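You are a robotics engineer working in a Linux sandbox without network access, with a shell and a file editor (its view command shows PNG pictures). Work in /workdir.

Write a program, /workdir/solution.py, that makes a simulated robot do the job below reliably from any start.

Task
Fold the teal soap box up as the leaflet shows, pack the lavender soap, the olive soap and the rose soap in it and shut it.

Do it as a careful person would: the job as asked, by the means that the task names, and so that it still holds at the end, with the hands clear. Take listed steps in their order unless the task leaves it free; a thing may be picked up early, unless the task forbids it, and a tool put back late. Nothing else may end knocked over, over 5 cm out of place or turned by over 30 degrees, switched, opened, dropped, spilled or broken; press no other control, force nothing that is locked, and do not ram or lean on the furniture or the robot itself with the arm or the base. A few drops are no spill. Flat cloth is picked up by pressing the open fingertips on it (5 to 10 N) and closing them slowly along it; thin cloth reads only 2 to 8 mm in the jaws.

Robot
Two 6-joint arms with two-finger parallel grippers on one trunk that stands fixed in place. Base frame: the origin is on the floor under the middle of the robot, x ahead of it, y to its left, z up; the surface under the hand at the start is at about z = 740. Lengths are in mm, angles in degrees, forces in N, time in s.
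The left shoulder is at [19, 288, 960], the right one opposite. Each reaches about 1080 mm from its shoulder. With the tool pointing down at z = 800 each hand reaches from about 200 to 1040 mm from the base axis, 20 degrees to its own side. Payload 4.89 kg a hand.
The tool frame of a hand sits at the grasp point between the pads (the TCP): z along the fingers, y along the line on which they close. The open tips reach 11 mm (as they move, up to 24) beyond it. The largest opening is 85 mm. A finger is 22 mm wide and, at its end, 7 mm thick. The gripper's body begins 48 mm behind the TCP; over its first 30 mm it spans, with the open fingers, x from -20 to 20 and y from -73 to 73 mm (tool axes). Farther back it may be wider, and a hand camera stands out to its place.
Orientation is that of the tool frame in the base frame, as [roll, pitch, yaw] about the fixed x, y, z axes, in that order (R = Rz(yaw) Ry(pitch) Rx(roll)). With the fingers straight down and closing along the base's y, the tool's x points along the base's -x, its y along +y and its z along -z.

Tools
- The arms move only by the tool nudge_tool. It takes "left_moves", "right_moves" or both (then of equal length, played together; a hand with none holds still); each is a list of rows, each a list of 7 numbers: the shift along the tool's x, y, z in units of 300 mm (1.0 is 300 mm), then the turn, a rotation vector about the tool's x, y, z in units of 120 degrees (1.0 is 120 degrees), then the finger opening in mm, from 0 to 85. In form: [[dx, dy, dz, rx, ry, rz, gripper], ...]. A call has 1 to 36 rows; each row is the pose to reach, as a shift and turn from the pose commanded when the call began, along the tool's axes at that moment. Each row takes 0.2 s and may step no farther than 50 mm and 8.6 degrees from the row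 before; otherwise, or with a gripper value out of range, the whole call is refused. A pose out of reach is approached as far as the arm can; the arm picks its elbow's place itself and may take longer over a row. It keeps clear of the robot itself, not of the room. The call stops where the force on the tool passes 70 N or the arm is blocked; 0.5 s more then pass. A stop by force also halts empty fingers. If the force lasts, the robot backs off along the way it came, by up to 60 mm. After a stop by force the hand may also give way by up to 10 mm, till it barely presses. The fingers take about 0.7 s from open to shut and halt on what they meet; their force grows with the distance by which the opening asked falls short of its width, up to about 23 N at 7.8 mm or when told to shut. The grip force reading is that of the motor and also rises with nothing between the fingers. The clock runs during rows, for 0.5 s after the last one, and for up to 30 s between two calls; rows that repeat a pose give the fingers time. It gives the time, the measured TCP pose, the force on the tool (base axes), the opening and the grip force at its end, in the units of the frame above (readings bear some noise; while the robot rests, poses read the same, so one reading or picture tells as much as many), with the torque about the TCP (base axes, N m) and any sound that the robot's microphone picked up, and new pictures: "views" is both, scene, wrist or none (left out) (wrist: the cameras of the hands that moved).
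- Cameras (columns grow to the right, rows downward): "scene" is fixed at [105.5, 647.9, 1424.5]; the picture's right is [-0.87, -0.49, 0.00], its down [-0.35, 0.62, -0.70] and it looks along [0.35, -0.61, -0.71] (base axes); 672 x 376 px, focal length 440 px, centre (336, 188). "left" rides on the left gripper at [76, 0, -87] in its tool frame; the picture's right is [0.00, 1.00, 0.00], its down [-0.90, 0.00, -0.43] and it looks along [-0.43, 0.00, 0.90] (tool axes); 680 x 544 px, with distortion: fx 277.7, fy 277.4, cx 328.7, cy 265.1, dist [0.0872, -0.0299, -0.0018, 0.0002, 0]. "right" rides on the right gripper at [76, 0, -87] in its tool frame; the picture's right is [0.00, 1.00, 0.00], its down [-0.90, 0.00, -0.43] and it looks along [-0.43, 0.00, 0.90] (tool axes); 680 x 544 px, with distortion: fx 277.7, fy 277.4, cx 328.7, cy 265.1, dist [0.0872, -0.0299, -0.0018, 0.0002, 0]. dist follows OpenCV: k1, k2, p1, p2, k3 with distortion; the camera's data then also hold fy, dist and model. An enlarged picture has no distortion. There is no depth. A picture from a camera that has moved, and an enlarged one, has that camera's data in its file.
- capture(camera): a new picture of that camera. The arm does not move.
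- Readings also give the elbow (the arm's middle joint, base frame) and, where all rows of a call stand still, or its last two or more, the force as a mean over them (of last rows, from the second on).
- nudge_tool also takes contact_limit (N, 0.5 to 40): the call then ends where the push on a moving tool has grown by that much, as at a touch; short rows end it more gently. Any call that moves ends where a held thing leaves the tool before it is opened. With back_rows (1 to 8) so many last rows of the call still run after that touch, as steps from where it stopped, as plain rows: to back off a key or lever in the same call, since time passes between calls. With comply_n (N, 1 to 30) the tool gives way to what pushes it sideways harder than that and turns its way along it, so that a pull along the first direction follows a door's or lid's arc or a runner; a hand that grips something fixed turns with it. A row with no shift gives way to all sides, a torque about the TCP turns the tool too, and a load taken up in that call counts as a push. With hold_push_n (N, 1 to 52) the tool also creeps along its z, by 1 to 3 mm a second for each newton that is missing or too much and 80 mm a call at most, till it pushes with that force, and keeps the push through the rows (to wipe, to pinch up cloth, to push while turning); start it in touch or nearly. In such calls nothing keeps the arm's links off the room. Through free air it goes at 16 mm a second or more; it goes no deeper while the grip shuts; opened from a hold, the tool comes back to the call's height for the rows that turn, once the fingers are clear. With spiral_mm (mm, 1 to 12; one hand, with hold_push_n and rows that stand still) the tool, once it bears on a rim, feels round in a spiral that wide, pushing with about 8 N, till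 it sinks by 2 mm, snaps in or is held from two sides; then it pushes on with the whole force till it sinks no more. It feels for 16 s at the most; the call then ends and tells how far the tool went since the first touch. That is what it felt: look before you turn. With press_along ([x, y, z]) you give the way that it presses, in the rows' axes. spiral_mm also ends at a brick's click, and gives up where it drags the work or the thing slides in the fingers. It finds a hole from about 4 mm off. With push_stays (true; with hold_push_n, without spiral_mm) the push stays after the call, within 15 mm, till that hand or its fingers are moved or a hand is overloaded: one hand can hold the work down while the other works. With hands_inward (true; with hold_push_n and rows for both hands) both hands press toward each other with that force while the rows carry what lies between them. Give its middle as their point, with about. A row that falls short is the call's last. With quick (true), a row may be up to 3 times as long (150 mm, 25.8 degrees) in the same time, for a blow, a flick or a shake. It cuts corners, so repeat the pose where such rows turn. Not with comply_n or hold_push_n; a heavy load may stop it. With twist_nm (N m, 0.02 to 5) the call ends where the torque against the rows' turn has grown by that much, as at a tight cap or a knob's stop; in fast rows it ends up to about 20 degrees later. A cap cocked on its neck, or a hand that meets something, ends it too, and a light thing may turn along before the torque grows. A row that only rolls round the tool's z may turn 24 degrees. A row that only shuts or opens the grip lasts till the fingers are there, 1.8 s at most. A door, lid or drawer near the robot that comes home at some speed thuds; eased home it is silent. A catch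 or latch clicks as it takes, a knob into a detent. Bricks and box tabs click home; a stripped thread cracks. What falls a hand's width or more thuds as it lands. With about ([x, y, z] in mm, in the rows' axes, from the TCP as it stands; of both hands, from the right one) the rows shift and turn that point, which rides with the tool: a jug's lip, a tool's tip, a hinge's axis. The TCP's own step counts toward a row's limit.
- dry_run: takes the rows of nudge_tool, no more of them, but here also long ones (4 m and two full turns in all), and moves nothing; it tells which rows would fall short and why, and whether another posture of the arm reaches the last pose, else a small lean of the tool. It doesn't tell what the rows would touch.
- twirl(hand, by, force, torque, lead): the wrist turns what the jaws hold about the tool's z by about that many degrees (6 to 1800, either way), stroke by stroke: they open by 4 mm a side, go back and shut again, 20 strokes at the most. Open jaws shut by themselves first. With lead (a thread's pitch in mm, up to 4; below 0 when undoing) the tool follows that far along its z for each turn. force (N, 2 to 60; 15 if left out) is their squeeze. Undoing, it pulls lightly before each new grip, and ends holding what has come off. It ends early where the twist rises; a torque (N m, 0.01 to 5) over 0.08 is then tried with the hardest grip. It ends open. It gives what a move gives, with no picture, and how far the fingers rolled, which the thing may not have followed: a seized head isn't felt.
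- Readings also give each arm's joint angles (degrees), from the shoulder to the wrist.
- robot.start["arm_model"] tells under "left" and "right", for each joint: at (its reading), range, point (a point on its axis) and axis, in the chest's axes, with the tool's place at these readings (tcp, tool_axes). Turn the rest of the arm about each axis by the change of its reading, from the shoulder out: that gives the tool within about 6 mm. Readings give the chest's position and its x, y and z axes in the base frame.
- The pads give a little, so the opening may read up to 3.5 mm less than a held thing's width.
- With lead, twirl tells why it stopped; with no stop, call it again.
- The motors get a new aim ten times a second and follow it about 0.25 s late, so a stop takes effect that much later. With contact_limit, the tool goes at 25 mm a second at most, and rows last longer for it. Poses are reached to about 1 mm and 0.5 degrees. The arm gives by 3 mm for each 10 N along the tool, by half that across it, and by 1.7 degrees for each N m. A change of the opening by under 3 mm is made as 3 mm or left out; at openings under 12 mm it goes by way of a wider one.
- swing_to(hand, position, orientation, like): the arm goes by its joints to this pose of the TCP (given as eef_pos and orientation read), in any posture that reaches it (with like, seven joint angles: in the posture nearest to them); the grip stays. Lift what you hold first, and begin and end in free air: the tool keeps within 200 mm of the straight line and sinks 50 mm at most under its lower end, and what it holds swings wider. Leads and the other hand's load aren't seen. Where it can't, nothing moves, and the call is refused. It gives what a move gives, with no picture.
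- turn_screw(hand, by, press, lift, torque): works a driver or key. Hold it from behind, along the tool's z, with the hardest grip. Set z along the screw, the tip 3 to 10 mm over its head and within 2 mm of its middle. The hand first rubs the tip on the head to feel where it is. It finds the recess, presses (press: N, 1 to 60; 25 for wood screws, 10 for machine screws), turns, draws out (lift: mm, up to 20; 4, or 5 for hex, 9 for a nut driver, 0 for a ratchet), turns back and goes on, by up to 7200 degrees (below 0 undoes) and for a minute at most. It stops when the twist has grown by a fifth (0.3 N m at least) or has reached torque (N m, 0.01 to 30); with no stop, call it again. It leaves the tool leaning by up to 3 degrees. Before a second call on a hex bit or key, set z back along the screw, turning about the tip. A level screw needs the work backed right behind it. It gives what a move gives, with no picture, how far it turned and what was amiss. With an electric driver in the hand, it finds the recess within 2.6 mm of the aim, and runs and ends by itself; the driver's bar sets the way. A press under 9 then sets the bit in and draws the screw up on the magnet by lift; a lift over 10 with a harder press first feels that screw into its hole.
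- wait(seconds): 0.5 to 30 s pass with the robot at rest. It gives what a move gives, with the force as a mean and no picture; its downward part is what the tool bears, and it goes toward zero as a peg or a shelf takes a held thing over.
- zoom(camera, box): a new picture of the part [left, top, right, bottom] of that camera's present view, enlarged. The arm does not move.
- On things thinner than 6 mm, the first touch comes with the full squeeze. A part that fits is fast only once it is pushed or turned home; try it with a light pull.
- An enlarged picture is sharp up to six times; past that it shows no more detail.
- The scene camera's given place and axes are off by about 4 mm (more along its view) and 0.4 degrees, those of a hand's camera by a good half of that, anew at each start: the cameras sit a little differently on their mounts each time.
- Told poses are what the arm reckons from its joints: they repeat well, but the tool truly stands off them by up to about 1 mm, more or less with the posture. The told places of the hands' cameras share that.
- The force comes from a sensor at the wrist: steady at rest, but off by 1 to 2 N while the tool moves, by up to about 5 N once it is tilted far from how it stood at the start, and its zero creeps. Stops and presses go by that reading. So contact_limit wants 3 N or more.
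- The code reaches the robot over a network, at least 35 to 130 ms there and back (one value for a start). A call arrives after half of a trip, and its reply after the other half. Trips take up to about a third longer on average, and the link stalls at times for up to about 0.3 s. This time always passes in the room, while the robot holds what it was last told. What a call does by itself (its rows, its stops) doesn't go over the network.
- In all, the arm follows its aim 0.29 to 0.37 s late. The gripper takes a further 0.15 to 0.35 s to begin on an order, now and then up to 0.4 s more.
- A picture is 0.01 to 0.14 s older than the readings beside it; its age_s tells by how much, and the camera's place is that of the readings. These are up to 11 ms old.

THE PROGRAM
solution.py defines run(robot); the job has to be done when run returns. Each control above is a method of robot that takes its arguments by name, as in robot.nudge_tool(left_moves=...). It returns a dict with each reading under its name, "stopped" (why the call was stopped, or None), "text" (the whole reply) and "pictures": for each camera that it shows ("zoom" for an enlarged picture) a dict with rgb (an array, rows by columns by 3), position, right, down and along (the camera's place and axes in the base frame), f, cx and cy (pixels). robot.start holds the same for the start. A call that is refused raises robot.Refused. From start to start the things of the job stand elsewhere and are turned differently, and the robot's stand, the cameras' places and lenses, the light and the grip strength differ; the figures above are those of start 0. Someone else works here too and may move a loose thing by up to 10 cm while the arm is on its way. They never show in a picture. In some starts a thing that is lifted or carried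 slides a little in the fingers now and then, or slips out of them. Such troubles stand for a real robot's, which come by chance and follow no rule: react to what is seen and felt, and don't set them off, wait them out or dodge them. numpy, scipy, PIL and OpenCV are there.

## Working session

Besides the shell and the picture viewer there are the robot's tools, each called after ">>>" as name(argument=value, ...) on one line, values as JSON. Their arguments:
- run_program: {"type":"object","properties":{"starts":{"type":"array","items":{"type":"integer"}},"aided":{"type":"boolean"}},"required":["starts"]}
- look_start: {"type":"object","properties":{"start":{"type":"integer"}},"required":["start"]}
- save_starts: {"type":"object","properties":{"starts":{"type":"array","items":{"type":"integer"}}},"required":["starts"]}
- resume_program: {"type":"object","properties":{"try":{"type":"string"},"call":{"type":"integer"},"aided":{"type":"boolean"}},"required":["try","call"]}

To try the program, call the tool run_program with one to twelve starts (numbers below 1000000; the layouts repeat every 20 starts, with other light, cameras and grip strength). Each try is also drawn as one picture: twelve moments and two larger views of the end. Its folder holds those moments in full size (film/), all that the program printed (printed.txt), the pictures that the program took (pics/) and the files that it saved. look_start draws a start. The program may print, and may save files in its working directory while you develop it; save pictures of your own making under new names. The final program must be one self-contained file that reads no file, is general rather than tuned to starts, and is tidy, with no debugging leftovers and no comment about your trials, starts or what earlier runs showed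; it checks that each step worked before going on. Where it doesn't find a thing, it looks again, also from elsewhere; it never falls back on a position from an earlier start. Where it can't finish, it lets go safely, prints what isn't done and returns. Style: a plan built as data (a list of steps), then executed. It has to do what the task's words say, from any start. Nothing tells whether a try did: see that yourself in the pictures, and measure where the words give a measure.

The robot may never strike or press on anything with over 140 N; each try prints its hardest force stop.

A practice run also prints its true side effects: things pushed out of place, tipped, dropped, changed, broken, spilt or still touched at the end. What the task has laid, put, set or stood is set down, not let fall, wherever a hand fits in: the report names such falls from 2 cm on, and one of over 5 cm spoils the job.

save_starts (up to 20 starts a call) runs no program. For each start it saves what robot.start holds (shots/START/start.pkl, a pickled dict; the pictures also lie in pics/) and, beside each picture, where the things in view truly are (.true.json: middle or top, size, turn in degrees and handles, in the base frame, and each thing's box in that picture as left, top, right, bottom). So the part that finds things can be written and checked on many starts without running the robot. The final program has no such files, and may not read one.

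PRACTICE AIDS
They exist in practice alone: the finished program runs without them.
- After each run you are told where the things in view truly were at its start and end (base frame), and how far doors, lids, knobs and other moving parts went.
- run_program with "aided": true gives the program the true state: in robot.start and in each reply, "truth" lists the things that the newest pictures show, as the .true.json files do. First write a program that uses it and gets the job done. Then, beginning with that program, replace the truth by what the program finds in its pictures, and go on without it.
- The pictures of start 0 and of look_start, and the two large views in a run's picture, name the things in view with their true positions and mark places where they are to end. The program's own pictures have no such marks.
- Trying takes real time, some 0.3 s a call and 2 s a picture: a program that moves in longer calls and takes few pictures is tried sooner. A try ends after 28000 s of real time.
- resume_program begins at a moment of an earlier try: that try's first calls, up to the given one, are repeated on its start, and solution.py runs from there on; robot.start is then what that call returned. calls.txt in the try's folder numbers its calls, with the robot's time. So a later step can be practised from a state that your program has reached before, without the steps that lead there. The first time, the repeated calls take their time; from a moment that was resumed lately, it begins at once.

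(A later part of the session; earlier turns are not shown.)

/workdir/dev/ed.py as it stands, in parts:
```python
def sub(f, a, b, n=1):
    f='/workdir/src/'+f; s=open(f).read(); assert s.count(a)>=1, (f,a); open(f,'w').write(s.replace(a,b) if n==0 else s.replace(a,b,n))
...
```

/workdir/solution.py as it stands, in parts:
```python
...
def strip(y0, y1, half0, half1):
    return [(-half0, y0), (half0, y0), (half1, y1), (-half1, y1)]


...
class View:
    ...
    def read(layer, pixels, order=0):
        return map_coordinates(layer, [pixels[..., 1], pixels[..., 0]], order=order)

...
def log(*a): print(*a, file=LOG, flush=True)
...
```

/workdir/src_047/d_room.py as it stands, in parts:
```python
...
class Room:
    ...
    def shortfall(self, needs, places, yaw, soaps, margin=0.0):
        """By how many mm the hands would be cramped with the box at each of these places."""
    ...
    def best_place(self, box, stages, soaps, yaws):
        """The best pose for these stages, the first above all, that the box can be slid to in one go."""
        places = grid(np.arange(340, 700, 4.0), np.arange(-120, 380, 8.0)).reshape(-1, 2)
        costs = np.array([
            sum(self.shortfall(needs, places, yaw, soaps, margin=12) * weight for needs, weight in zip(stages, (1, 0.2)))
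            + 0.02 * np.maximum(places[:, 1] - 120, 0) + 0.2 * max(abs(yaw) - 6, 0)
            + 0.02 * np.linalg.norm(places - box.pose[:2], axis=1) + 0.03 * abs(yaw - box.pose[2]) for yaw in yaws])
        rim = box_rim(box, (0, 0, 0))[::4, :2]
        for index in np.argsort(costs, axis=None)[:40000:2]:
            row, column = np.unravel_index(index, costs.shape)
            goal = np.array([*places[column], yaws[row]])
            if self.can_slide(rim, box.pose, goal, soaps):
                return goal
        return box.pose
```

```bash
cd /workdir && cat src/e_steps.py
```

```text
# ---------------------------------------------------------------- the job's state, and looking

AGREEMENT = 0.62


class Job:
    def __init__(self, robot):
        self.rig, self.box = Rig(robot), Box()
        self.room, self.soaps = None, {}

    def lookout(self, hand):
        """Where a hand is clear of the box and its camera overlooks it."""
        angles = self.box.angles
        if hand == "right":
            y, z = -160, 230
        elif angles["back wall"] > 15 and angles["lid"] < 70:
            y, z = 200, 280
        else:
            y, z = 290 if angles["inner wall"] > 60 else 200, 230
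        return Way((0, y, z), crosswise(hand, 15))

    def park(self, *hands):
        self.rig.frame = self.box.pose
        for hand in hands:
            if self.rig.tip(hand)[2] < 100:
                self.rig.lift(hand, 110)
        self.rig.move_both({hand: [self.lookout(hand)] for hand in hands}, step=40, rest=2)

    def cramped(self, needs, pose=None, margin=0.0):
        x, y, yaw = self.box.pose if pose is None else pose
        return self.room.shortfall(needs, np.array([x, y]), yaw, self.soaps.values(), margin)

    def standing_sides(self):
        return [end for end in ("far", "near") if self.box.angles[f"{end} side"] >= 82]

    def adopt(self, box, views):
        if box.agreement(views) < AGREEMENT:
            raise Trouble("the box does not look as expected")
        self.box.become(box)
        self.rig.frame = box.pose

    def look(self, *hands, crease=None):
        """Fit the box to new pictures and measure a crease that has just been worked on."""
        views = [self.rig.view(hand) for hand in hands]
        box = self.box.varied()
        if crease:
            box = box.measured(views, crease)
        box.fit(views)
        self.adopt(box, views)
        return views

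    def find_box(self, *creases):
        """Search for the box when it may have moved, and measure creases that are in doubt."""
        self.park(*HANDS)
        views = [self.rig.view(hand) for hand in HANDS]
        box = search_box(self.box, views).measured(views, *creases)
        if box.agreement(views) < 0.8:
            views += self.overview((self.box.pose[0],))
            box = search_box(box, views).measured(views, *creases)
            self.park(*HANDS)
        self.adopt(box, views)
        self.note_soaps(views)

    def note_soaps(self, views):
        spotted = {name: spot_soap(name, views) for name in SOAPS}
        self.soaps.update({name: pose for name, pose in spotted.items() if pose is not None})
        return spotted

    def overview(self, stations):
        """Pictures from high over the table, with the hands at these distances from the robot."""
        rig, views = self.rig, []
        rig.frame = BASE_FRAME
        rig.move_both({hand: [Way((*rig.tip(hand)[:2], 450))] for hand in HANDS}, step=40)
        for x in stations:
            rig.move_both({"left": [Way((x, 260, 450), fingers_down())],
                           "right": [Way((x, -200, 450), fingers_down())]}, step=40, rest=2)
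            views += [rig.view(hand) for hand in HANDS]
        return views

    def hold(self, hand, x, y, lean=25, force=28):
        """Pin the box to the table with one hand's fingertips."""
        rig = self.rig
        here = rig.tip(hand)
        if here[2] < 20 and np.linalg.norm(here[:2] - (x, y)) < 8:
            return rig.press(hand, force)
        height = 25 if here[2] < 20 and np.linalg.norm(here[:2] - (x, y)) < 50 else 100
        if here[2] < height:
            rig.lift(hand, height)
        rig.move(hand, Way((x, y, height), crosswise(hand, lean), 0))
        if rig.feel(hand, Way((x, y, 4 + lean / 6)), limit=7, step=5) and rig.tip(hand)[2] > 14:
            raise Trouble("something lies where the box is to be held")
        rig.press(hand, force)


def survey(job):
    """Find the blank, the soaps and the free table, and calibrate the cameras on the blank."""
    rig, box = job.rig, job.box
    rig.mounts.update({hand: np.zeros(6) for hand in HANDS})
    views = job.overview((440, 640))
    box.become(search_box(box, views))
    if box.agreement(views) < 0.3:
        raise Trouble("the blank is not to be seen")
    rig.frame = box.pose
    rig.move_both({hand: [Way((40, 30 + 190 * OWN_SIDE[hand], 280), fingers_down())] for hand in HANDS},
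                  step=40, rest=2)
    views += [rig.view(hand) for hand in HANDS]
    job.park(*HANDS)
    views += [rig.view(hand) for hand in HANDS]
    box.fit(views, leeway=50, mounts=rig.mounts)
    if min(box.agreement(views[:4]), box.agreement(views[4:])) < 0.7:
        raise Trouble("the pictures of the blank disagree")
    job.note_soaps(views)
    job.room = Room(views, box, job.soaps)


def slide_by_side(job, end, goal):
    """Pinch a standing side and steer the box by it, with the other hand keeping its distance."""
    rig, start = job.rig, job.box.pose
    hand = handier(*(placed((101.5 * ENDS[end], 0), pose) for pose in (start, goal)))
    handle = Way((101.5 * ENDS[end], -10, 27), crosswise(hand))
    rig.frame = BASE_FRAME
    rig.move(hand, at_pose(handle, start, 60, 22), at_pose(handle, start, 35))
    if rig.feel(hand, at_pose(handle, start), limit=6, step=5):
        return
    rig.move(hand, Way(opening=0), rest=4)
    poses = [start, *np.linspace(start, goal, 12)]
    rig.move_both({hand: [at_pose(handle, pose, 1.5) for pose in poses],
                   OTHER[hand]: [at_pose(job.lookout(OTHER[hand]), pose) for pose in poses]}, step=10, rest=2)
    log("   slid", hand, goal, rig.gap(hand), rig.force(hand))
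    rig.move(hand, Way(opening=22), rest=3)


def slide_under_finger(job, goal):
    rig = job.rig
    job.hold("right", 0, 45, lean=0, force=10)
    height = rig.tip("right")[2]
    rig.frame = goal
    rig.move("right", Way((0, 45, height)), step=4, rest=2, hold_push_n=10, may_stop=True)


def make_room(job, *stages):
    """Slide the box to where the hands can get at it in these stages of the work."""
    box, handles = job.box, job.standing_sides()

    def awkward(pose):
        return (sum(job.cramped(needs, pose, 6) * weight for needs, weight in zip(stages, (1, 0.2)))
                + 0.3 * max(abs(pose[2]) - 9, 0) * bool(handles))

    job.find_box()
    for _ in range(4):
        yaws = np.arange(-33, 34, 3.0) if handles else box.pose[2:]
        goal = job.room.best_place(box, stages, job.soaps.values(), yaws)
        if awkward(box.pose) <= awkward(goal) + 1:
            break
        if handles:
            slide_by_side(job, handles[0], goal)
        else:
            slide_under_finger(job, goal)
        box.pose = goal
        job.find_box()
        log("   got", box.pose, np.array([job.cramped(n) for n in stages]))
    if job.cramped(stages[0]) > 15:
        raise Trouble("there is no room to work round the box")


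# ---------------------------------------------------------------- folding

# The section of two shut fingertips across their pads: (out from the middle, up from the tip).
TIP_SECTION = np.array([(0, 0), (6, 0), (11, 6), (12.5, 9)])
SET_PER_DEGREE = 0.63
CREASE_SECONDS = 8
FIRM = 42


def section(origin, out):
    """Turns (distance out from a crease, height) into a point of the box frame."""
    return lambda distance, height: np.array([*np.add(origin, np.multiply(out, distance)), height])


def bear_on_edge(rig, hand, at, start, axes, push):
    """Touch the table just outside a flat panel and creep up against its cut edge.  Gives the
    table's height and the distance aimed at, which is None if the push does not build up."""
    outward = at(1, 0) - at(0, 0)
    rig.move(hand, Way(at(start, np.clip(rig.tip(hand)[2], 20, 90)), axes, 0), Way(at(start, 20)))
    heights = (10, 6, 3, 2, 1, 0, -1, -2, -3, -4, -5)
    touched = rig.feel(hand, *(Way(at(start, height)) for height in heights), step=5)
    floor = rig.tip(hand)[2]
    if not touched or floor > 4:
        raise Trouble("the table beside the panel is not where it should be")
    aim, height = start - 4, floor - 0.5
    for _ in range(10 if floor < 1.2 else 0):
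        rig.move(hand, Way(at(aim, height)), step=0.5, rest=2)
        force = rig.force(hand)
        if force @ outward > push - 1.5:
            return floor, aim
        if rig.tip(hand)[2] > floor + 1.8 and force[2] > 2:
            break
        aim -= np.clip((push - force @ outward) / 2.6, 0.6, 2.5)
        height += np.clip((2 - force[2]) / 3.3, -0.3, 0.4)
    return floor, None


def prise(rig, hand, at, length, axes, angle, linger):
    """Lift a flat panel off the table by pushing on its cut edge along the arc that it takes."""
    outward = at(1, 0) - at(0, 0)

    def arc(angle, overlap):
        cos, sin = polar(angle)
        return Way(at(edge - length + (length - overlap) * cos, floor + (length - overlap) * sin))

    for extra in (0, 2, 4):
        floor, aim = bear_on_edge(rig, hand, at, length + 9 + 2 * extra, axes, 12 + extra)
        edge = (rig.tip(hand) - at(0, 0)) @ outward
        log("   edge %.1f floor %.1f z %.1f aim %s"%(edge-length,floor,rig.tip(hand)[2],aim and round(aim-length,1)),rig.force(hand))
        if aim is None and rig.tip(hand)[2] < 1.2:
            return    # the panel stands up already and has given way
        if aim is None:
            rig.lift(hand, 20)
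            continue
        rig.move(hand, *(arc(a, edge - aim) for a in np.arange(2.5, angle + 1, 2.5)), rest=2)
        lifted = rig.force(hand) @ outward > 3.5
        log("   arc",rig.force(hand))
        if lifted:
            rig.wait(linger)
        rig.move(hand, *map(arc, np.linspace(angle, 10, 8), np.linspace(edge - aim, -8, 8)),
                 Way(at(length + 22, 8)), step=8)
        if lifted:
            return
    raise Trouble("the fingertips slip off the panel's edge")


def behind_panel(at, length, angle):
    """The way of the shut fingers that holds a panel at that angle from outside."""
    along, normal = polar(angle), polar(angle - 90)
    if angle <= 90:
        return Way(at(12.5 + length * along[0] + HALF_CARD * along[1], max(3.5, length * along[1] - 16.6)))
    corners = TIP_SECTION[1:] * (-1, 1)
    contact = (0, HALF_CARD) + (length - 11.5) * along + HALF_CARD * normal
    return Way(at(*(contact - corners[np.argmin(corners @ normal)])))


def push_over(rig, hand, at, length, axes, angle, linger):
    """Push a panel that already stands off the table to that angle, and let it spring back."""
    if rig.tip(hand)[2] > 30:
        rig.move(hand, Way(at(length + 22, 90), axes, 0), Way(at(length + 22, 8)))
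    rig.move(hand, Way(at(length + 22, 3.5)), *(behind_panel(at, length, a) for a in np.linspace(15, angle, 20)),
             step=8, rest=2)
    if linger:
        rig.wait(linger)
    rig.move(hand, *(behind_panel(at, length, a) for a in np.linspace(angle, 0.4 * angle, 8)), step=12)


def stand_up(job, hand, name, station, axes, bend, wanted, linger=CREASE_SECONDS):
    """Overbend a panel until it rests within the wanted range of angles."""
    panel = PANELS[name]
    at = section(panel.hinge + station * np.abs(panel.out[::-1]), panel.out)
    length = ((panel.outline - panel.hinge) @ panel.out).max()
    for _ in range(4):
        if job.box.angles[name] >= wanted[0]:
            break
        if job.box.angles[name] < wanted[0] - 25:
            prise(job.rig, hand, at, length, axes, 60, linger=3)
        push_over(job.rig, hand, at, length, axes, bend, linger)
        job.park(hand)
        job.look(hand, crease=name)
        short = wanted[0] - job.box.angles[name]
        if 0 < short < 25:
            bend = min(bend + (short + 2) / SET_PER_DEGREE, 172)
    if not wanted[0] - 3 <= job.box.angles[name] <= wanted[1]:
        raise Trouble(f"the {name} rests at {job.box.angles[name]:.0f} degrees")


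def fold_side(job, count):
    """See to it that so many sides stand; the one with more room round it goes first."""
    standing = job.standing_sides()
    if len(standing) >= count:
        return
    end = min((end for end in ("far", "near") if end not in standing), key=lambda end: job.cramped(SIDE_NEEDS[end]))
    log("   ", end, job.box.pose, [round(float(job.cramped(n))) for n in SIDE_NEEDS.values()], job.room.edge)
    if job.cramped(SIDE_NEEDS[end]) > 3:
        make_room(job, SIDE_NEEDS[end])
    hand = handier(placed((155 * ENDS[end], 0), job.box.pose))
    log("   ", hand, reaches(placed((155 * ENDS[end], 0), job.box.pose)))
    arms_cross = (hand, end) == ("right", "near")
    job.hold(OTHER[hand], -20 * ENDS[end], -30 * OWN_SIDE[hand], lean=36 if arms_cross else 25, force=FIRM)
    job.look(hand)
    job.box.angles.update({f"{end} front ear": -14.0, f"{end} back ear": -14.0})
    stand_up(job, hand, f"{end} side", 10 * OWN_SIDE[hand], crosswise(hand), 160, (85, 110))


def fold_ear(job, end, row):
    """Sweep an ear inward with one finger and pinch it toward its side to set the crease."""
    rig, name = job.rig, f"{end} {row} ear"
    hand = "left" if row == "back" else "right"
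    sign, row_sign = ENDS[end], OWN_SIDE[hand]

    def way(pad, along, opening, height=12):
        return Way((sign * (101.5 + pad + opening / 2), row_sign * (68.2 + along), height),
                   crosswise(hand, 8), opening)

    if rig.tip(hand)[2] < 100:
        job.park(hand)
    job.hold(OTHER[hand], -20 * sign, -30 * row_sign)
    job.look(hand, crease=name)
    gap = 22
    for _ in range(3):
        if job.box.angles[name] >= 80:
            break
        outside = 30 + 0.9 * max(0, -job.box.angles[name])
        rig.move(hand, way(outside, 36, 0, 90), way(outside, 36, 0))
        rig.move(hand, way(10, 36, 0), way(-8, 32, 20), way(-20, 22, 40), way(-28, 10, 55), way(-30, -5, 55),
                 way(-28, -18, 55), way(-24, -28, 50), step=6)
        rig.move(hand, *map(way, np.linspace(-24, 2 - gap, 5)[1:], [-28] * 4, np.linspace(50, gap, 5)[1:]), rest=3)
        rig.wait(CREASE_SECONDS)
        rig.move(hand, way(-24, -26, 34), way(-30, -15, 42), way(-32, 0, 48), way(-32, 15, 50), way(-30, 30, 50),
                 step=8)
        job.park(hand)
        job.look(hand, crease=name)
        gap -= 3 if job.box.angles[name] > 60 else 0
    if not 75 <= job.box.angles[name] <= 108:
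        raise Trouble(f"the {name} rests at {job.box.angles[name]:.0f} degrees")


def raise_front_wall(job):
    """Lift the inner wall off the table, push the front wall upright by it and crease its top."""
    rig, box = job.rig, job.box
    job.hold("left", 0, 0, force=FIRM)
    job.look("right")
    if box.angles["front wall"] + box.angles["wall top"] < 17:
        prise(rig, "right", section((0, -117.3), (0, -1)), 50, fingers_down(), 65, CREASE_SECONDS)
        rig.lift("right", 60)

    def way(distance, height):
        return Way((0, -81 - distance, height - 5.5), crosswise("right", 30), 0)

    def arc(angles):
        return [way(*(60.5 * polar(angle) + (0, HALF_CARD))) for angle in angles]

    rig.move("right", way(113, 50), way(108, 12))
    rig.move("right", way(88, 12), way(73, 16), *arc(np.linspace(24, 105, 11)), step=5, rest=2)
    # The heel of the fingertips, just beyond the wall's narrow top, sets the crease before it.
    rig.move("right", way(-28, 69), way(-28, 49), step=1.5, rest=2)
    peek(job, "heel", only=FRONT)
    rig.wait(CREASE_SECONDS)
    rig.move("right", way(-24, 69), *arc((90, 75, 60, 45)), way(68, 50), step=8)
    job.park(*HANDS)
    box.angles.update({"wall top": 50.0, "inner wall": 12.0})
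    job.look(*HANDS, crease="front wall")
    if not 35 < box.angles["front wall"] < 75:
        raise Trouble("the front wall has not come up")


def astride(y, height, opening=48):
    """The way of the right fingers astride the front wall, with the pad of the inner one at y."""
    return Way((0, y - opening / 2, height), fingers_down(), opening)


def lay_inner_wall_over(job):
    """Push the front wall upright by the inner wall, and that on and down, with one finger."""
    rig = job.rig
    front, top, inner = (job.box.angles[name] for name in FRONT)

    def finger(front, top, inner, distance):
        normal = polar(270 - front - top - inner)
        contact = ((-71.5, HALF_CARD) + 45.1 * polar(180 - front) + 6.6 * polar(180 - front - top)
                   + distance * polar(180 - front - top - inner) + HALF_CARD * normal)
        return contact - TIP_SECTION[np.argmin(TIP_SECTION @ normal)]

    def pinching(inner):
        y, z = finger(90, 90, inner, 28 + inner / 90 * 8)
        return astride(y, z, max(y + 73 + 8 * max(0, (50 - inner) / 30), 15))

    y, z = finger(min(35, front - 12), top, inner, 28)
    rig.move("right", astride(y - 10, 130), astride(y - 10, z))
    rig.move("right", *(astride(*finger(a, top + a / 8, inner + 5, 29)) for a in np.linspace(45, 90, 7)),
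             step=5, rest=2)
    peek(job, "up", only=FRONT)
    rig.move("right", *(astride(*finger(90, b, inner + 8, 28)) for b in np.linspace(top + 17, 90, 6)), step=4, rest=2)
    peek(job, "flat", only=FRONT)
    rig.move("right", *map(pinching, np.linspace(inner + 18, 70, 6)), step=2, rest=3)


def tuck_inner_wall(job):
    """Sweep the inner wall down over the ears with one finger while the other backs the front wall."""
    rig, box = job.rig, job.box
    if box.angles["front wall"] > 84:
        return
    job.hold("left", 0, 45, lean=32)
    job.look("right")
    lay_inner_wall_over(job)
    peek(job, "15", only=FRONT)
    # The tabs now scrape over the base: a fresh, low pinch that does not bear down lets them pass.
    for _ in range(3):
        rig.move("right", astride(-48, 12, 27), astride(-48, 7.5, 27), step=2, rest=3)
        for pinch in ((-53, 8, 21), (-57, 9, 17), (-61, 10, 12), (-65, 10.5, 8), (-68.2, 10, 0)):
            rig.move("right", astride(*pinch), step=2, rest=3)
        tucked = rig.gap("right") < 11.5
        log("   tuck gap", rig.gap("right"), rig.force("right"))
        peek(job, "pinched", only=FRONT)
        jammed = rig.gap("right") > 20
        rig.move("right", Way(opening=85) if jammed else astride(-53, 10, 30), rest=4)
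        if tucked or jammed:
            break
    job.park("right")
    if not tucked:
        raise Trouble("the inner wall has not gone in")
    box.angles.update({"front wall": 90.0, "wall top": 77.0, "inner wall": 102.0,
                       **{f"{end} {part}": 89.5 for end in ENDS for part in ("side", "front ear")}})
    job.look("right")


def click_tabs(job):
    """Press the top of the front wall until both tabs have clicked into their slots."""
    rig = job.rig
    for x, force in ((0, 20), (-55, 28), (55, 28), (0, 40)):
        rig.move("right", Way((x, -68, 90), crosswise("right"), 0), Way((x, -68, 55)))
        rig.press("right", force, stays=False, rest=12)
        rig.lift("right", 90)
        if rig.clicks >= 2:
            break
    job.box.angles.update({"front wall": 89.5, "wall top": 87.0, "inner wall": 92.0})
    job.park(*HANDS)
    job.look(*HANDS)
    if rig.clicks < 2:
        raise Trouble("the tabs have not clicked home")


def fold_wing(job, end):
    job.hold("right", -15 * ENDS[end], 135, force=FIRM)
    job.look("left")
    stand_up(job, "left", f"{end} wing", 200, crosswise("left"), 160, (88, 115))


def crease_flap(job):
    """The flap is only bent to a right angle: what spring is left in it holds the lid shut."""
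    job.hold("right", 15, 135, force=FIRM)
    job.look("left")
    stand_up(job, "left", "flap", 0, fingers_down(), 92, (35, 75), linger=0)


def under_lid(back, lid, distance, lean):
    """The way of the left fingertips against the lid's outer face, that far from its crease."""
    normal = polar(back + lid - 90)
    stand_off = HALF_CARD + 4 + 7 * abs(polar(-lean) @ normal) - 4 * (polar(90 - lean) @ normal)
    spot = (71.5, HALF_CARD) + 45.2 * polar(back) + distance * polar(back + lid) + stand_off * normal
    return Way((0, *spot), crosswise("left", lean), 0)


def raise_lid(lid):
    """The ways that take the lid, from behind, up to where the back wall stands."""
    return [Way((0, 300, 45), crosswise("left", 45), 0), Way((0, 255, 42)),
            *(under_lid(back, lid + 3, 108, np.interp(back + lid, (45, 90, 130), (45, 25, 42)))
              for back in np.linspace(30, 90, 9))]


def raise_back_wall(job):
    """Lift the lid by a wing, then push it upright from behind to set the back wall's crease."""
    rig, box = job.rig, job.box
    hinge = np.array([0, 71.5, HALF_CARD])

    def at_wing(angle, opening, pull=0.0, off=0.0):
        tilt = turn((1, 0, 0), angle)
        axes = tilt @ crosswise("left", 32)
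        return Way(hinge + tilt @ ((-97, 198 + pull, 16) - hinge) - off * axes[:, 2], axes, opening)

    job.hold("right", 0, -15)
    job.look("left")
    now = box.angles["back wall"]
    if now < 20:
        rig.move("left", at_wing(now, 20, off=110), at_wing(now, 20))
        rig.move("left", at_wing(now, 0), rest=4)
        try:
            rig.move("left", *(at_wing(angle, 0, pull=1) for angle in np.linspace(now + 4, 58, 12)), rest=2)
            rig.wait(6)
            rig.move("left", *(at_wing(angle, 0, pull=0.5) for angle in np.linspace(54, 28, 6)), rest=1)
        finally:
            rig.move("left", Way(opening=20), rest=3)
            rig.move("left", Way(rig.tip("left") - 70 * rig.axes("left")[:, 2]))
        job.park("left")
        job.look("left", crease="back wall")
        if box.angles["back wall"] < 20:
            raise Trouble("the lid has not come up")
    rig.move("left", raise_lid(0)[0])
    rig.move("left", *raise_lid(0)[1:], under_lid(90, 8, 108, 24), step=10, rest=2)
    rig.wait(CREASE_SECONDS)
    rig.move("left", *raise_lid(0)[::-1], step=15)
    job.park(*HANDS)
    job.look(*HANDS, crease="back wall")
    if box.angles["back wall"] < 35:
        raise Trouble("the back wall has not come up")
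```

```bash
cd /workdir && cat src/f_pack.py src/g_plan.py; cat dev/sum.sh; cat dev/res.py
```

```text
# ---------------------------------------------------------------- packing

# A grip in the soap's frame: spin 90 takes it by its length, spin 0 by its width.
Grip = namedtuple("Grip", "tip axes span")
FLOOR = 2 * HALF_CARD


def relative(pose, frame):
    """A soap's pose in that frame, with the smaller of the two turns that describe it."""
    return np.array([*(pose[:2] - frame[:2]) @ turn(UP, frame[2])[:2, :2], (pose[2] - frame[2] + 90) % 180 - 90])


def slot_pose(box, slot):
    return np.array([*placed((slot, 1.5), box.pose), box.pose[2] + 90])


def in_box(box, pose):
    return (np.abs(relative(pose, box.pose)[:2]) < (100, 68)).all()


def obstacles(job, name):
    """Points on the box and on the other soaps, in the base frame with heights from the table."""
    rim = box_rim(job.box, job.box.pose)
    others = [soap_outline(pose) for other, pose in job.soaps.items() if other != name]
    return np.vstack([rim, (rim * (1, 1, 0.5))[rim[:, 2] < 50],
                      *(np.c_[outline, np.full(len(outline), SOAP_SIZE[2] + FLOOR)] for outline in others)])


def locate_soap(job, name):
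    """Bring the open right hand over a soap and look, until it is seen to lie still there."""
    rig = job.rig
    for _ in range(6):
        if name not in job.soaps:
            job.park(*HANDS)
            job.note_soaps([rig.view(hand) for hand in HANDS])
        if name not in job.soaps:
            job.note_soaps(job.overview((380, 520, 660)))
            job.park(*HANDS)
            continue
        expected = job.soaps.pop(name)
        rig.frame = np.array([*expected[:2], job.box.pose[2]])
        lean = np.clip((12 - Room.from_pedestals(expected[:2])) / LEAN_REACH, 0, 30)
        outward = np.subtract(expected[:2], PEDESTALS[1])
        tilt = turn(np.cross(UP, (*outward / np.linalg.norm(outward), 0)) @ turn(UP, rig.frame[2]), lean)
        rig.move("right", Way((0, 0, 140), tilt @ fingers_down(), 82), step=35, rest=2)
        seen = job.note_soaps([rig.view("right")])[name]
        if seen is not None and np.linalg.norm(seen[:2] - expected[:2]) < 20:
            return seen
    raise Trouble(f"the {name} soap is not to be found")


def choose_grip(job, name, pose, bottom):
    """The plainest grip for which the open hand has room: upright and by the length if it can be."""
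    spin_to_base = turn(UP, pose[2])
    points = (obstacles(job, name) - (*pose[:2], 0)) @ spin_to_base
    camera_side = placed((-1, -0.3), (0, 0, job.box.pose[2] - pose[2]))
    choices = []
    for (spin, span), pitch, height in product(((90, SOAP_SIZE[0]), (0, SOAP_SIZE[1])), range(-30, 31, 10), (2, 6)):
        axes = max((fingers_down(spin + flip) for flip in (0, 180)), key=lambda axes: axes[:2, 0] @ camera_side)
        axes = axes @ turn((0, 1, 0), pitch)
        tip = (bottom + height + 11 * abs(polar(pitch)[1])) * UP
        across, along, beyond = ((points - tip) @ axes).T
        clear = np.max([np.abs(across) - np.interp(-beyond, (37, 59), (11, 20)), beyond,
                        np.abs(along) - span / 2 - 6 - np.interp(-beyond, (0, 6, 37, 45), (7, 12.5, 13, 30))], 0).min()
        wrist = pose[:2] - (spin_to_base @ axes[:, 2])[:2] * np.degrees(LEAN_REACH)
        room = min(clear, Room.from_pedestals(wrist), 2)
        choices.append((10 * room - abs(pitch) / 5 - height / 2 + spin / 9, Grip(tip, axes, span)))
    return max(choices, key=lambda choice: choice[0])[1]


def free_place(job, name, pose):
    """A place on the table near that pose at which a soap can be taken in any way."""
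    places = grid(MAP_X[::3], MAP_Y[::3]).reshape(-1, 2)
    places = places[np.linalg.norm(places - pose[:2], axis=1) < 330]
    crowding = np.linalg.norm(places[:, None] - obstacles(job, name)[None, ::4, :2], axis=2).min(1)
    room = np.min([crowding - 85, job.room.from_tall(places) - 100, Room.from_pedestals(places) - 20,
                   places[:, 0] - job.room.edge - 70, -(places - job.box.pose[:2]) @ polar(job.box.pose[2] + 90)], 0)
    best = np.argmax(10 * np.minimum(room, 0) - np.linalg.norm(places - pose[:2], axis=1))
    return np.array([*places[best], pose[2]])


def carry_ways(job, name, grip, start, goal):
    """Ways that keep a soap low, yet clear of what is ahead even if it sags in the fingers."""
    points = obstacles(job, name)
    poses = np.linspace(start, goal, 2 + int(np.linalg.norm(goal[:2] - start[:2]) / 15))
    tops = [points[Room.from_soaps(points[:, :2], [pose]) < 20, 2].max(initial=-4) for pose in poses]
    rises = np.maximum.accumulate(maximum_filter1d(tops, 5)) + 22
    return [at_pose(grip, pose, rise) for pose, rise in zip(poses, rises)]


def lower(rig):
    """Lower what the right hand holds until it rests.  Gives the height of the fingertips."""
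    x, y, _ = rig.tip("right")
    rig.feel("right", Way((x, y, -2)), limit=5, step=4)
    return rig.tip("right")[2]


def release(rig, opening):
    rig.move("right", Way(opening=opening), rest=3)
    rig.lift("right", 70)


def move_soap(job, name, pose, slot):
    """Take a soap to its slot or, if it cannot be taken by its length, to a free place.
    Tells whether it was set down."""
    rig, box = job.rig, job.box
    grip = choose_grip(job, name, pose, FLOOR * in_box(box, pose))
    goal = slot_pose(box, slot)
    facing = np.degrees(np.arctan2(-grip.axes[1, 0], -grip.axes[0, 0]))
    goal[2] = pose[2] + (box.pose[2] - pose[2] - facing + 180) % 360 - 180
    if grip.span != SOAP_SIZE[0] or grip.axes[2, 2] > -0.99:
        goal = free_place(job, name, pose)
    ways = carry_ways(job, name, grip, pose, goal)
    log("   grip",pose,grip.tip,grip.span,"%.2f"%grip.axes[2,2],goal)

    def holds():
        return abs(rig.gap("right") - grip.span) < 5

    rig.frame = BASE_FRAME
    rig.move("right", at_pose(grip, pose, 100, grip.span + 13), at_pose(grip, pose, 55), step=35)
    if rig.feel("right", at_pose(grip, pose, 1), limit=6, step=5):
        log("   blocked",rig.tip("right"))
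        rig.lift("right", 100)
        return False
    rig.move("right", at_pose(grip, pose, opening=grip.span - 8), rest=5)
    log("   held",rig.gap("right"),rig.force("right"))
    if holds():
        rig.move("right", *ways, rest=1, may_stop=True)
        log("   carried",rig.gap("right"),rig.force("right"),rig.tip("right"),rig.reply["stopped"])
    if holds() and lower(rig) > grip.tip[2] + 20:
        log("   high",rig.tip("right"))
        rig.lift("right", 75)
        rig.move("right", at_pose(grip, pose, 73), may_stop=True)
        lower(rig)
    log("   down",rig.tip("right")[2])
    set_down = holds()
    job.soaps[name] = np.array([*rig.tip("right")[:2], goal[2]])
    release(rig, grip.span + 8)
    return set_down


def pack(job, name, slot):
    """Put a soap in its slot; one that slips, or lands askew, is looked for and taken again."""
    set_down = True
    for _ in range(8):
        job.park("right")
        job.note_soaps(job.look(*HANDS))
        pose = locate_soap(job, name)
        off = relative(pose, slot_pose(job.box, slot))
        log("   soap",off)
        if set_down and (np.abs(off) < (11, 6, 7)).all():
            return
        set_down = move_soap(job, name, pose, slot)
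    raise Trouble(f"the {name} soap does not get to its place")


SLOTS = dict(zip(SOAPS, (-57, 0, 57)))


def check_soaps(job):
    for name, slot in SLOTS.items():
        pack(job, name, slot)


# ---------------------------------------------------------------- shutting

LID_TOP = 47.9


def lower_lid(job):
    """Bring the lid down with the left hand while the right steers the flap in behind the front wall."""
    rig, box = job.rig, job.box

    def lid_at(rise):
        return under_lid(90.5, 89.5 - rise, 64 + rise / 10, 42)

    def guide(y, height):
        return Way((0, y - 11, height), crosswise("right"), 0)

    rig.move("right", Way((0, -62, 100), crosswise("right", 40), 0), Way((0, -61, 57)))
    rig.press("right", 20)
    lid = max(box.angles["lid"], 0)
    rig.move("left", raise_lid(lid)[0])
    rig.move("left", *raise_lid(lid)[1:], under_lid(90.5, max(lid, 12), 95, 32), under_lid(90.5, max(lid, 24), 75, 40),
             lid_at(min(55, 90 - lid)), lid_at(45), step=10, rest=2)
    peek(job, "45")
    rig.lift("right", 75)
    rig.move("right", Way((0, -125, 80)), guide(-105, 80))
    rig.move("left", lid_at(38), lid_at(32), lid_at(27), step=5, rest=2)
    peek(job, "27")
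    rig.move("right", guide(-85, 72), guide(-70, 65), guide(-59, 60), step=6, rest=2)
    peek(job, "tuck")
    rig.move_both({"left": [lid_at(23), lid_at(19)], "right": [guide(-59, 51), guide(-59, 50.5)]}, step=2, rest=2)
    peek(job, "19")
    rig.move("left", lid_at(15), lid_at(11), step=1.5, rest=2)
    peek(job, "11")
    rig.move("right", guide(-90, 60), Way((0, -130, 120)), step=10)
    peek(job, "off")
    rig.move("left", lid_at(5), lid_at(1.5), step=1.5, rest=3)
    peek(job, "0")
    rig.move("left", Way(rig.tip("left") + 10 * UP), step=3)
    box.angles.update({"back wall": 87.5, "lid": 92.5, "flap": 87.0})
    job.park(*HANDS)
    job.look(*HANDS)


def shut(job):
    """Shut the lid, press its front level with the walls and see that it stays there."""
    rig, box = job.rig, job.box

    def ajar():
        return 180 - box.angles["back wall"] - box.angles["lid"]

    job.park(*HANDS)
    job.look(*HANDS)
    if ajar() > 14:
        lower_lid(job)
    rig.move("right", Way((0, -44, 120), crosswise("right"), 0), Way((0, -44, 85)))
    blocked = rig.feel("right", Way((0, -44, 58)), Way((0, -44, LID_TOP - 1.5)), limit=12)
    peek(job, "pressed")
    job.park("right")
    rig.wait(15)
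    job.look(*HANDS, crease="lid")
    if blocked or ajar() > 7:
        raise Trouble("the lid does not stay shut")


# ---------------------------------------------------------------- the plan

# creases are those in doubt when the step goes wrong; needs is the room it wants round the box.
Step = namedtuple("Step", "title action arguments creases needs", defaults=((), (), None))
SIDES = ("near side", "far side")
PLAN = [
    Step("look over the table", survey),
    Step("fold one side up", fold_side, (1,), SIDES),
    Step("slide the blank by that side to where there is room", make_room, (TRAY_NEEDS, LID_NEEDS)),
    Step("fold the other side up", fold_side, (2,), SIDES, TRAY_NEEDS),
    *(Step(f"fold the {end} {row} ear in", fold_ear, (end, row), [f"{end} {row} ear"], TRAY_NEEDS)
      for end, row in (("near", "back"), ("far", "back"), ("far", "front"), ("near", "front"))),
    Step("raise the front wall", raise_front_wall, (), FRONT[:2], TRAY_NEEDS),
    Step("tuck the inner wall in over the ears", tuck_inner_wall, (), FRONT),
    Step("click the tabs home", click_tabs),
    Step("make room for the work on the lid", make_room, (LID_NEEDS,)),
    *(Step(f"fold the {end} wing up", fold_wing, (end,), [f"{end} wing"], LID_NEEDS) for end in ("far", "near")),
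    Step("crease the flap", crease_flap, (), ["flap"], LID_NEEDS),
    Step("raise the back wall", raise_back_wall, (), ["back wall"]),
    *(Step(f"pack the {name} soap", pack, (name, slot)) for name, slot in SLOTS.items()),
    Step("see that all soaps lie in their places", check_soaps),
    Step("shut the lid", shut, (), ["back wall", "lid", "flap"], SHUT_NEEDS),
]
ATTEMPTS = 4


def let_go(job):
    """Set down a soap that is held, release any card and take both hands up."""
    rig = job.rig
    rig.frame = job.box.pose
    for hand in HANDS:
        rig.aim[hand] = rig.measured(hand)
        if rig.gap(hand) > rig.opening[hand] + 1.5:
            if hand == "right" and rig.gap(hand) > SOAP_SIZE[1] - 5:
                lower(rig)
            rig.move(hand, Way(opening=min(rig.gap(hand) + 12, 85)), rest=4, may_stop=True)
    for hand in sorted(HANDS, key=lambda hand: rig.force(hand)[2]):
        if rig.tip(hand)[2] < 180:
            try:
                rig.lift(hand, 200)
            except Trouble:
                away = turn((-1, 0, 0), 15 * OWN_SIDE[hand]) @ rig.axes(hand)
                rig.move(hand, Way(rig.tip(hand) + 3 * UP, away), may_stop=True)
                rig.lift(hand, 200)


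def recover(job, step):
    """Find out how things stand after a step has gone wrong."""
    let_go(job)
    if job.room:
        job.find_box(*step.creases)
    if step.needs and job.cramped(step.needs) > 5:
        make_room(job, step.needs)


def carry_out(job, step):
    for attempt in range(ATTEMPTS):
        try:
            if attempt:
                recover(job, step)
            step.action(job, *step.arguments)
            return True
        except (Trouble, job.rig.robot.Refused) as trouble:
            print(f"{step.title}: {trouble}")
            log("TROUBLE", trouble)
    return False


def run(robot):
    job = Job(robot)
    for index, step in enumerate(PLAN):
        if not carry_out(job, step):
            try:
                let_go(job)
            except (Trouble, robot.Refused) as trouble:
                print(f"the hands could not be taken clear: {trouble}")
            print("Not done:", "; ".join(step.title for step in PLAN[index:]))
            return
    print("The box is folded, packed and shut.")
#!/bin/bash
# compact summary of a run: only what is out of the ordinary
n=${1:-$(ls /workdir/runs | tail -1 | cut -c1-3)}
for d in /workdir/runs/${n}*; do echo "== $(basename $d)"; python3 - $d/log.txt <<'P'
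import sys,re
step='';shown=False
for l in open(sys.argv[1]):
    l=re.sub(r' +',' ',l.rstrip()).replace("'",'').replace('[ ','[')
    if re.match(r'\d+ \w+ t',l): step=l;shown=False;continue
    keep=re.search(r'TROUBLE|stopped|force |text: (?!\[heard: click, click\])|None \[|high|blocked|Error|Traceback|^end|^done|pressed|heel|pinched| lid=',l)
    m=re.match(r' arc \[(\S+) (\S+)',l)
    if m and abs(float(m[1]))+abs(float(m[2]))<5: keep=True
    m=re.match(r' L\d+ ([\d.]+)',l)
    if m and float(m[1])<0.75: keep=True
    m=re.match(r' down ([\d.]+)',l)
    if m and not 3.5<float(m[1])<7: keep=True
    m=re.match(r' (held|carried) ([\d.]+)',l)
    if m and abs(float(m[2])-68)>1: keep=True
    m=re.match(r' tuck gap ([\d.]+)',l)
    if m and float(m[1])>10.5: keep=True
    if keep:
        if not shown and not l.startswith(('end','done')): print(step); shown=True
        print(re.sub(r' l\[[^]]*\] F\[[^]]*\]| \[[\d. -]*\]$','',l)[:190])
P
done
#!/usr/bin/env python3
# dev/res.py RUNDIR STEP LAST [RUNDIR STEP LAST ...] -> writes dev/_state.py (with run()), prints the calls to resume from
import sys,base64,zlib,re
a=sys.argv[1:]; S={}
for run,step,last in zip(a[::3],map(int,a[1::3]),map(int,a[2::3])):
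    d='/workdir/runs/'+run
    t=[float(m.group(1)) for l in open(d+'/log.txt') for m in [re.match(r'(?:%d .*|done) t([\d.]+)'%step,l)] if m][0]
    S[t]=(step,last,base64.b64encode(zlib.compress(open(d+'/state%02d.pkl'%step,'rb').read())).decode())
    calls=[l.split() for l in open(d+'/calls.txt') if l[0].isdigit()]
    print(run,t,[ (c[0],c[1],c[3]) for c in calls if abs(float(c[1])-t)<1.2])
open('/workdir/dev/_state.py','w').write('STATES=%r\n'%S+'''
def pick(robot):
    global SAVED
    first, last, SAVED = STATES[min(STATES, key=lambda t: abs(t - robot.start["clock"]))]
    return first, last
def run(robot): dev_run(robot, *pick(robot))
''')
```

```bash
cd /workdir && cat > dev/final.py <<'E'
#!/usr/bin/env python3
# builds the self-contained solution.py from src/, without the dev-only lines
import glob,re,ast,sys
text=''
for f in sorted(glob.glob('/workdir/src/*.py')):
    part=''.join(l for l in open(f) if not re.match(r'\s*(log|peek)\(',l))
    text+=('\n\n' if text else '')+part.strip('\n')+'\n'
tree=ast.parse(text)
for i,l in enumerate(text.split('\n'),1):
    if len(l)>120: print('long',i,len(l))
    if l!=l.rstrip(): print('trailing',i)
    if re.search(r'\b(log|peek)\(',l) and 'np.log(' not in l: print('dev',i,l)
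names=[n.id for n in ast.walk(tree) if isinstance(n,ast.Name) and isinstance(n.ctx,ast.Load)]+[n.attr for n in ast.walk(tree) if isinstance(n,ast.Attribute)]
for n in ast.walk(tree):
    if isinstance(n,(ast.FunctionDef,ast.ClassDef)) and n.name not in names and n.name not in('run','__init__'): print('unused def',n.name)
    if isinstance(n,ast.Name) and isinstance(n.ctx,ast.Store) and n.id not in names and n.id!='_': print('unused',n.id,n.lineno)
    if isinstance(n,(ast.Import,ast.ImportFrom)):
        for a in n.names:
            if (a.asname or a.name) not in names: print('unused import',a.name)
    if isinstance(n,ast.FunctionDef):
        inner=[m.id for m in ast.walk(n) if isinstance(m,ast.Name) and isinstance(m.ctx,ast.Load)]
        for m in ast.walk(n):
            if isinstance(m,ast.Name) and isinstance(m.ctx,ast.Store) and m.id not in inner and m.id!='_': print('unused local',n.name,m.id)
        for a in n.args.args:
            if a.arg not in inner and a.arg!='self': print('unused arg',n.name,a.arg)
open('/workdir/solution.py','w').write(text); print(text.count('\n'),'lines')
E
chmod +x dev/final.py && dev/final.py && python3 -c "import solution; print(len(solution.PLAN))"
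```

```text
long 681 121
1462 lines
21
```

```bash
cd /workdir && python3 - <<'E'
exec(open('dev/ed.py').read())
sub('src/d_room.py','''            sum(self.shortfall(needs, places, yaw, soaps, margin=12) * weight for needs, weight in zip(stages, (1, 0.2)))''','''            sum(self.shortfall(needs, places, yaw, soaps, 12) * weight for needs, weight in zip(stages, (1, 0.2)))''')
E
dev/final.py; cat dev/ed.py
```

```text
long 681 121
1462 lines

def sub(f, a, b, n=1):
    f='/workdir/src/'+f; s=open(f).read(); assert s.count(a)>=1, (f,a); open(f,'w').write(s.replace(a,b) if n==0 else s.replace(a,b,n))
def between(f, a, b, new):
    f='/workdir/src/'+f; s=open(f).read(); i=s.index(a); j=s.index(b,i) if b else len(s); open(f,'w').write(s[:i]+new+s[j:])
Traceback (most recent call last):
  File "<stdin>", line 2, in <module>
  File "<string>", line 3, in sub
FileNotFoundError: [Errno 2] No such file or directory: '/workdir/src/src/d_room.py'
```

```bash
cd /workdir && python3 - <<'E'
exec(open('dev/ed.py').read())
sub('d_room.py','''            sum(self.shortfall(needs, places, yaw, soaps, margin=12) * weight for needs, weight in zip(stages, (1, 0.2)))''','''            sum(self.shortfall(needs, places, yaw, soaps, 12) * weight for needs, weight in zip(stages, (1, 0.2)))''')
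E
dev/final.py; cp solution.py final_048.py
```

```text
1462 lines
```

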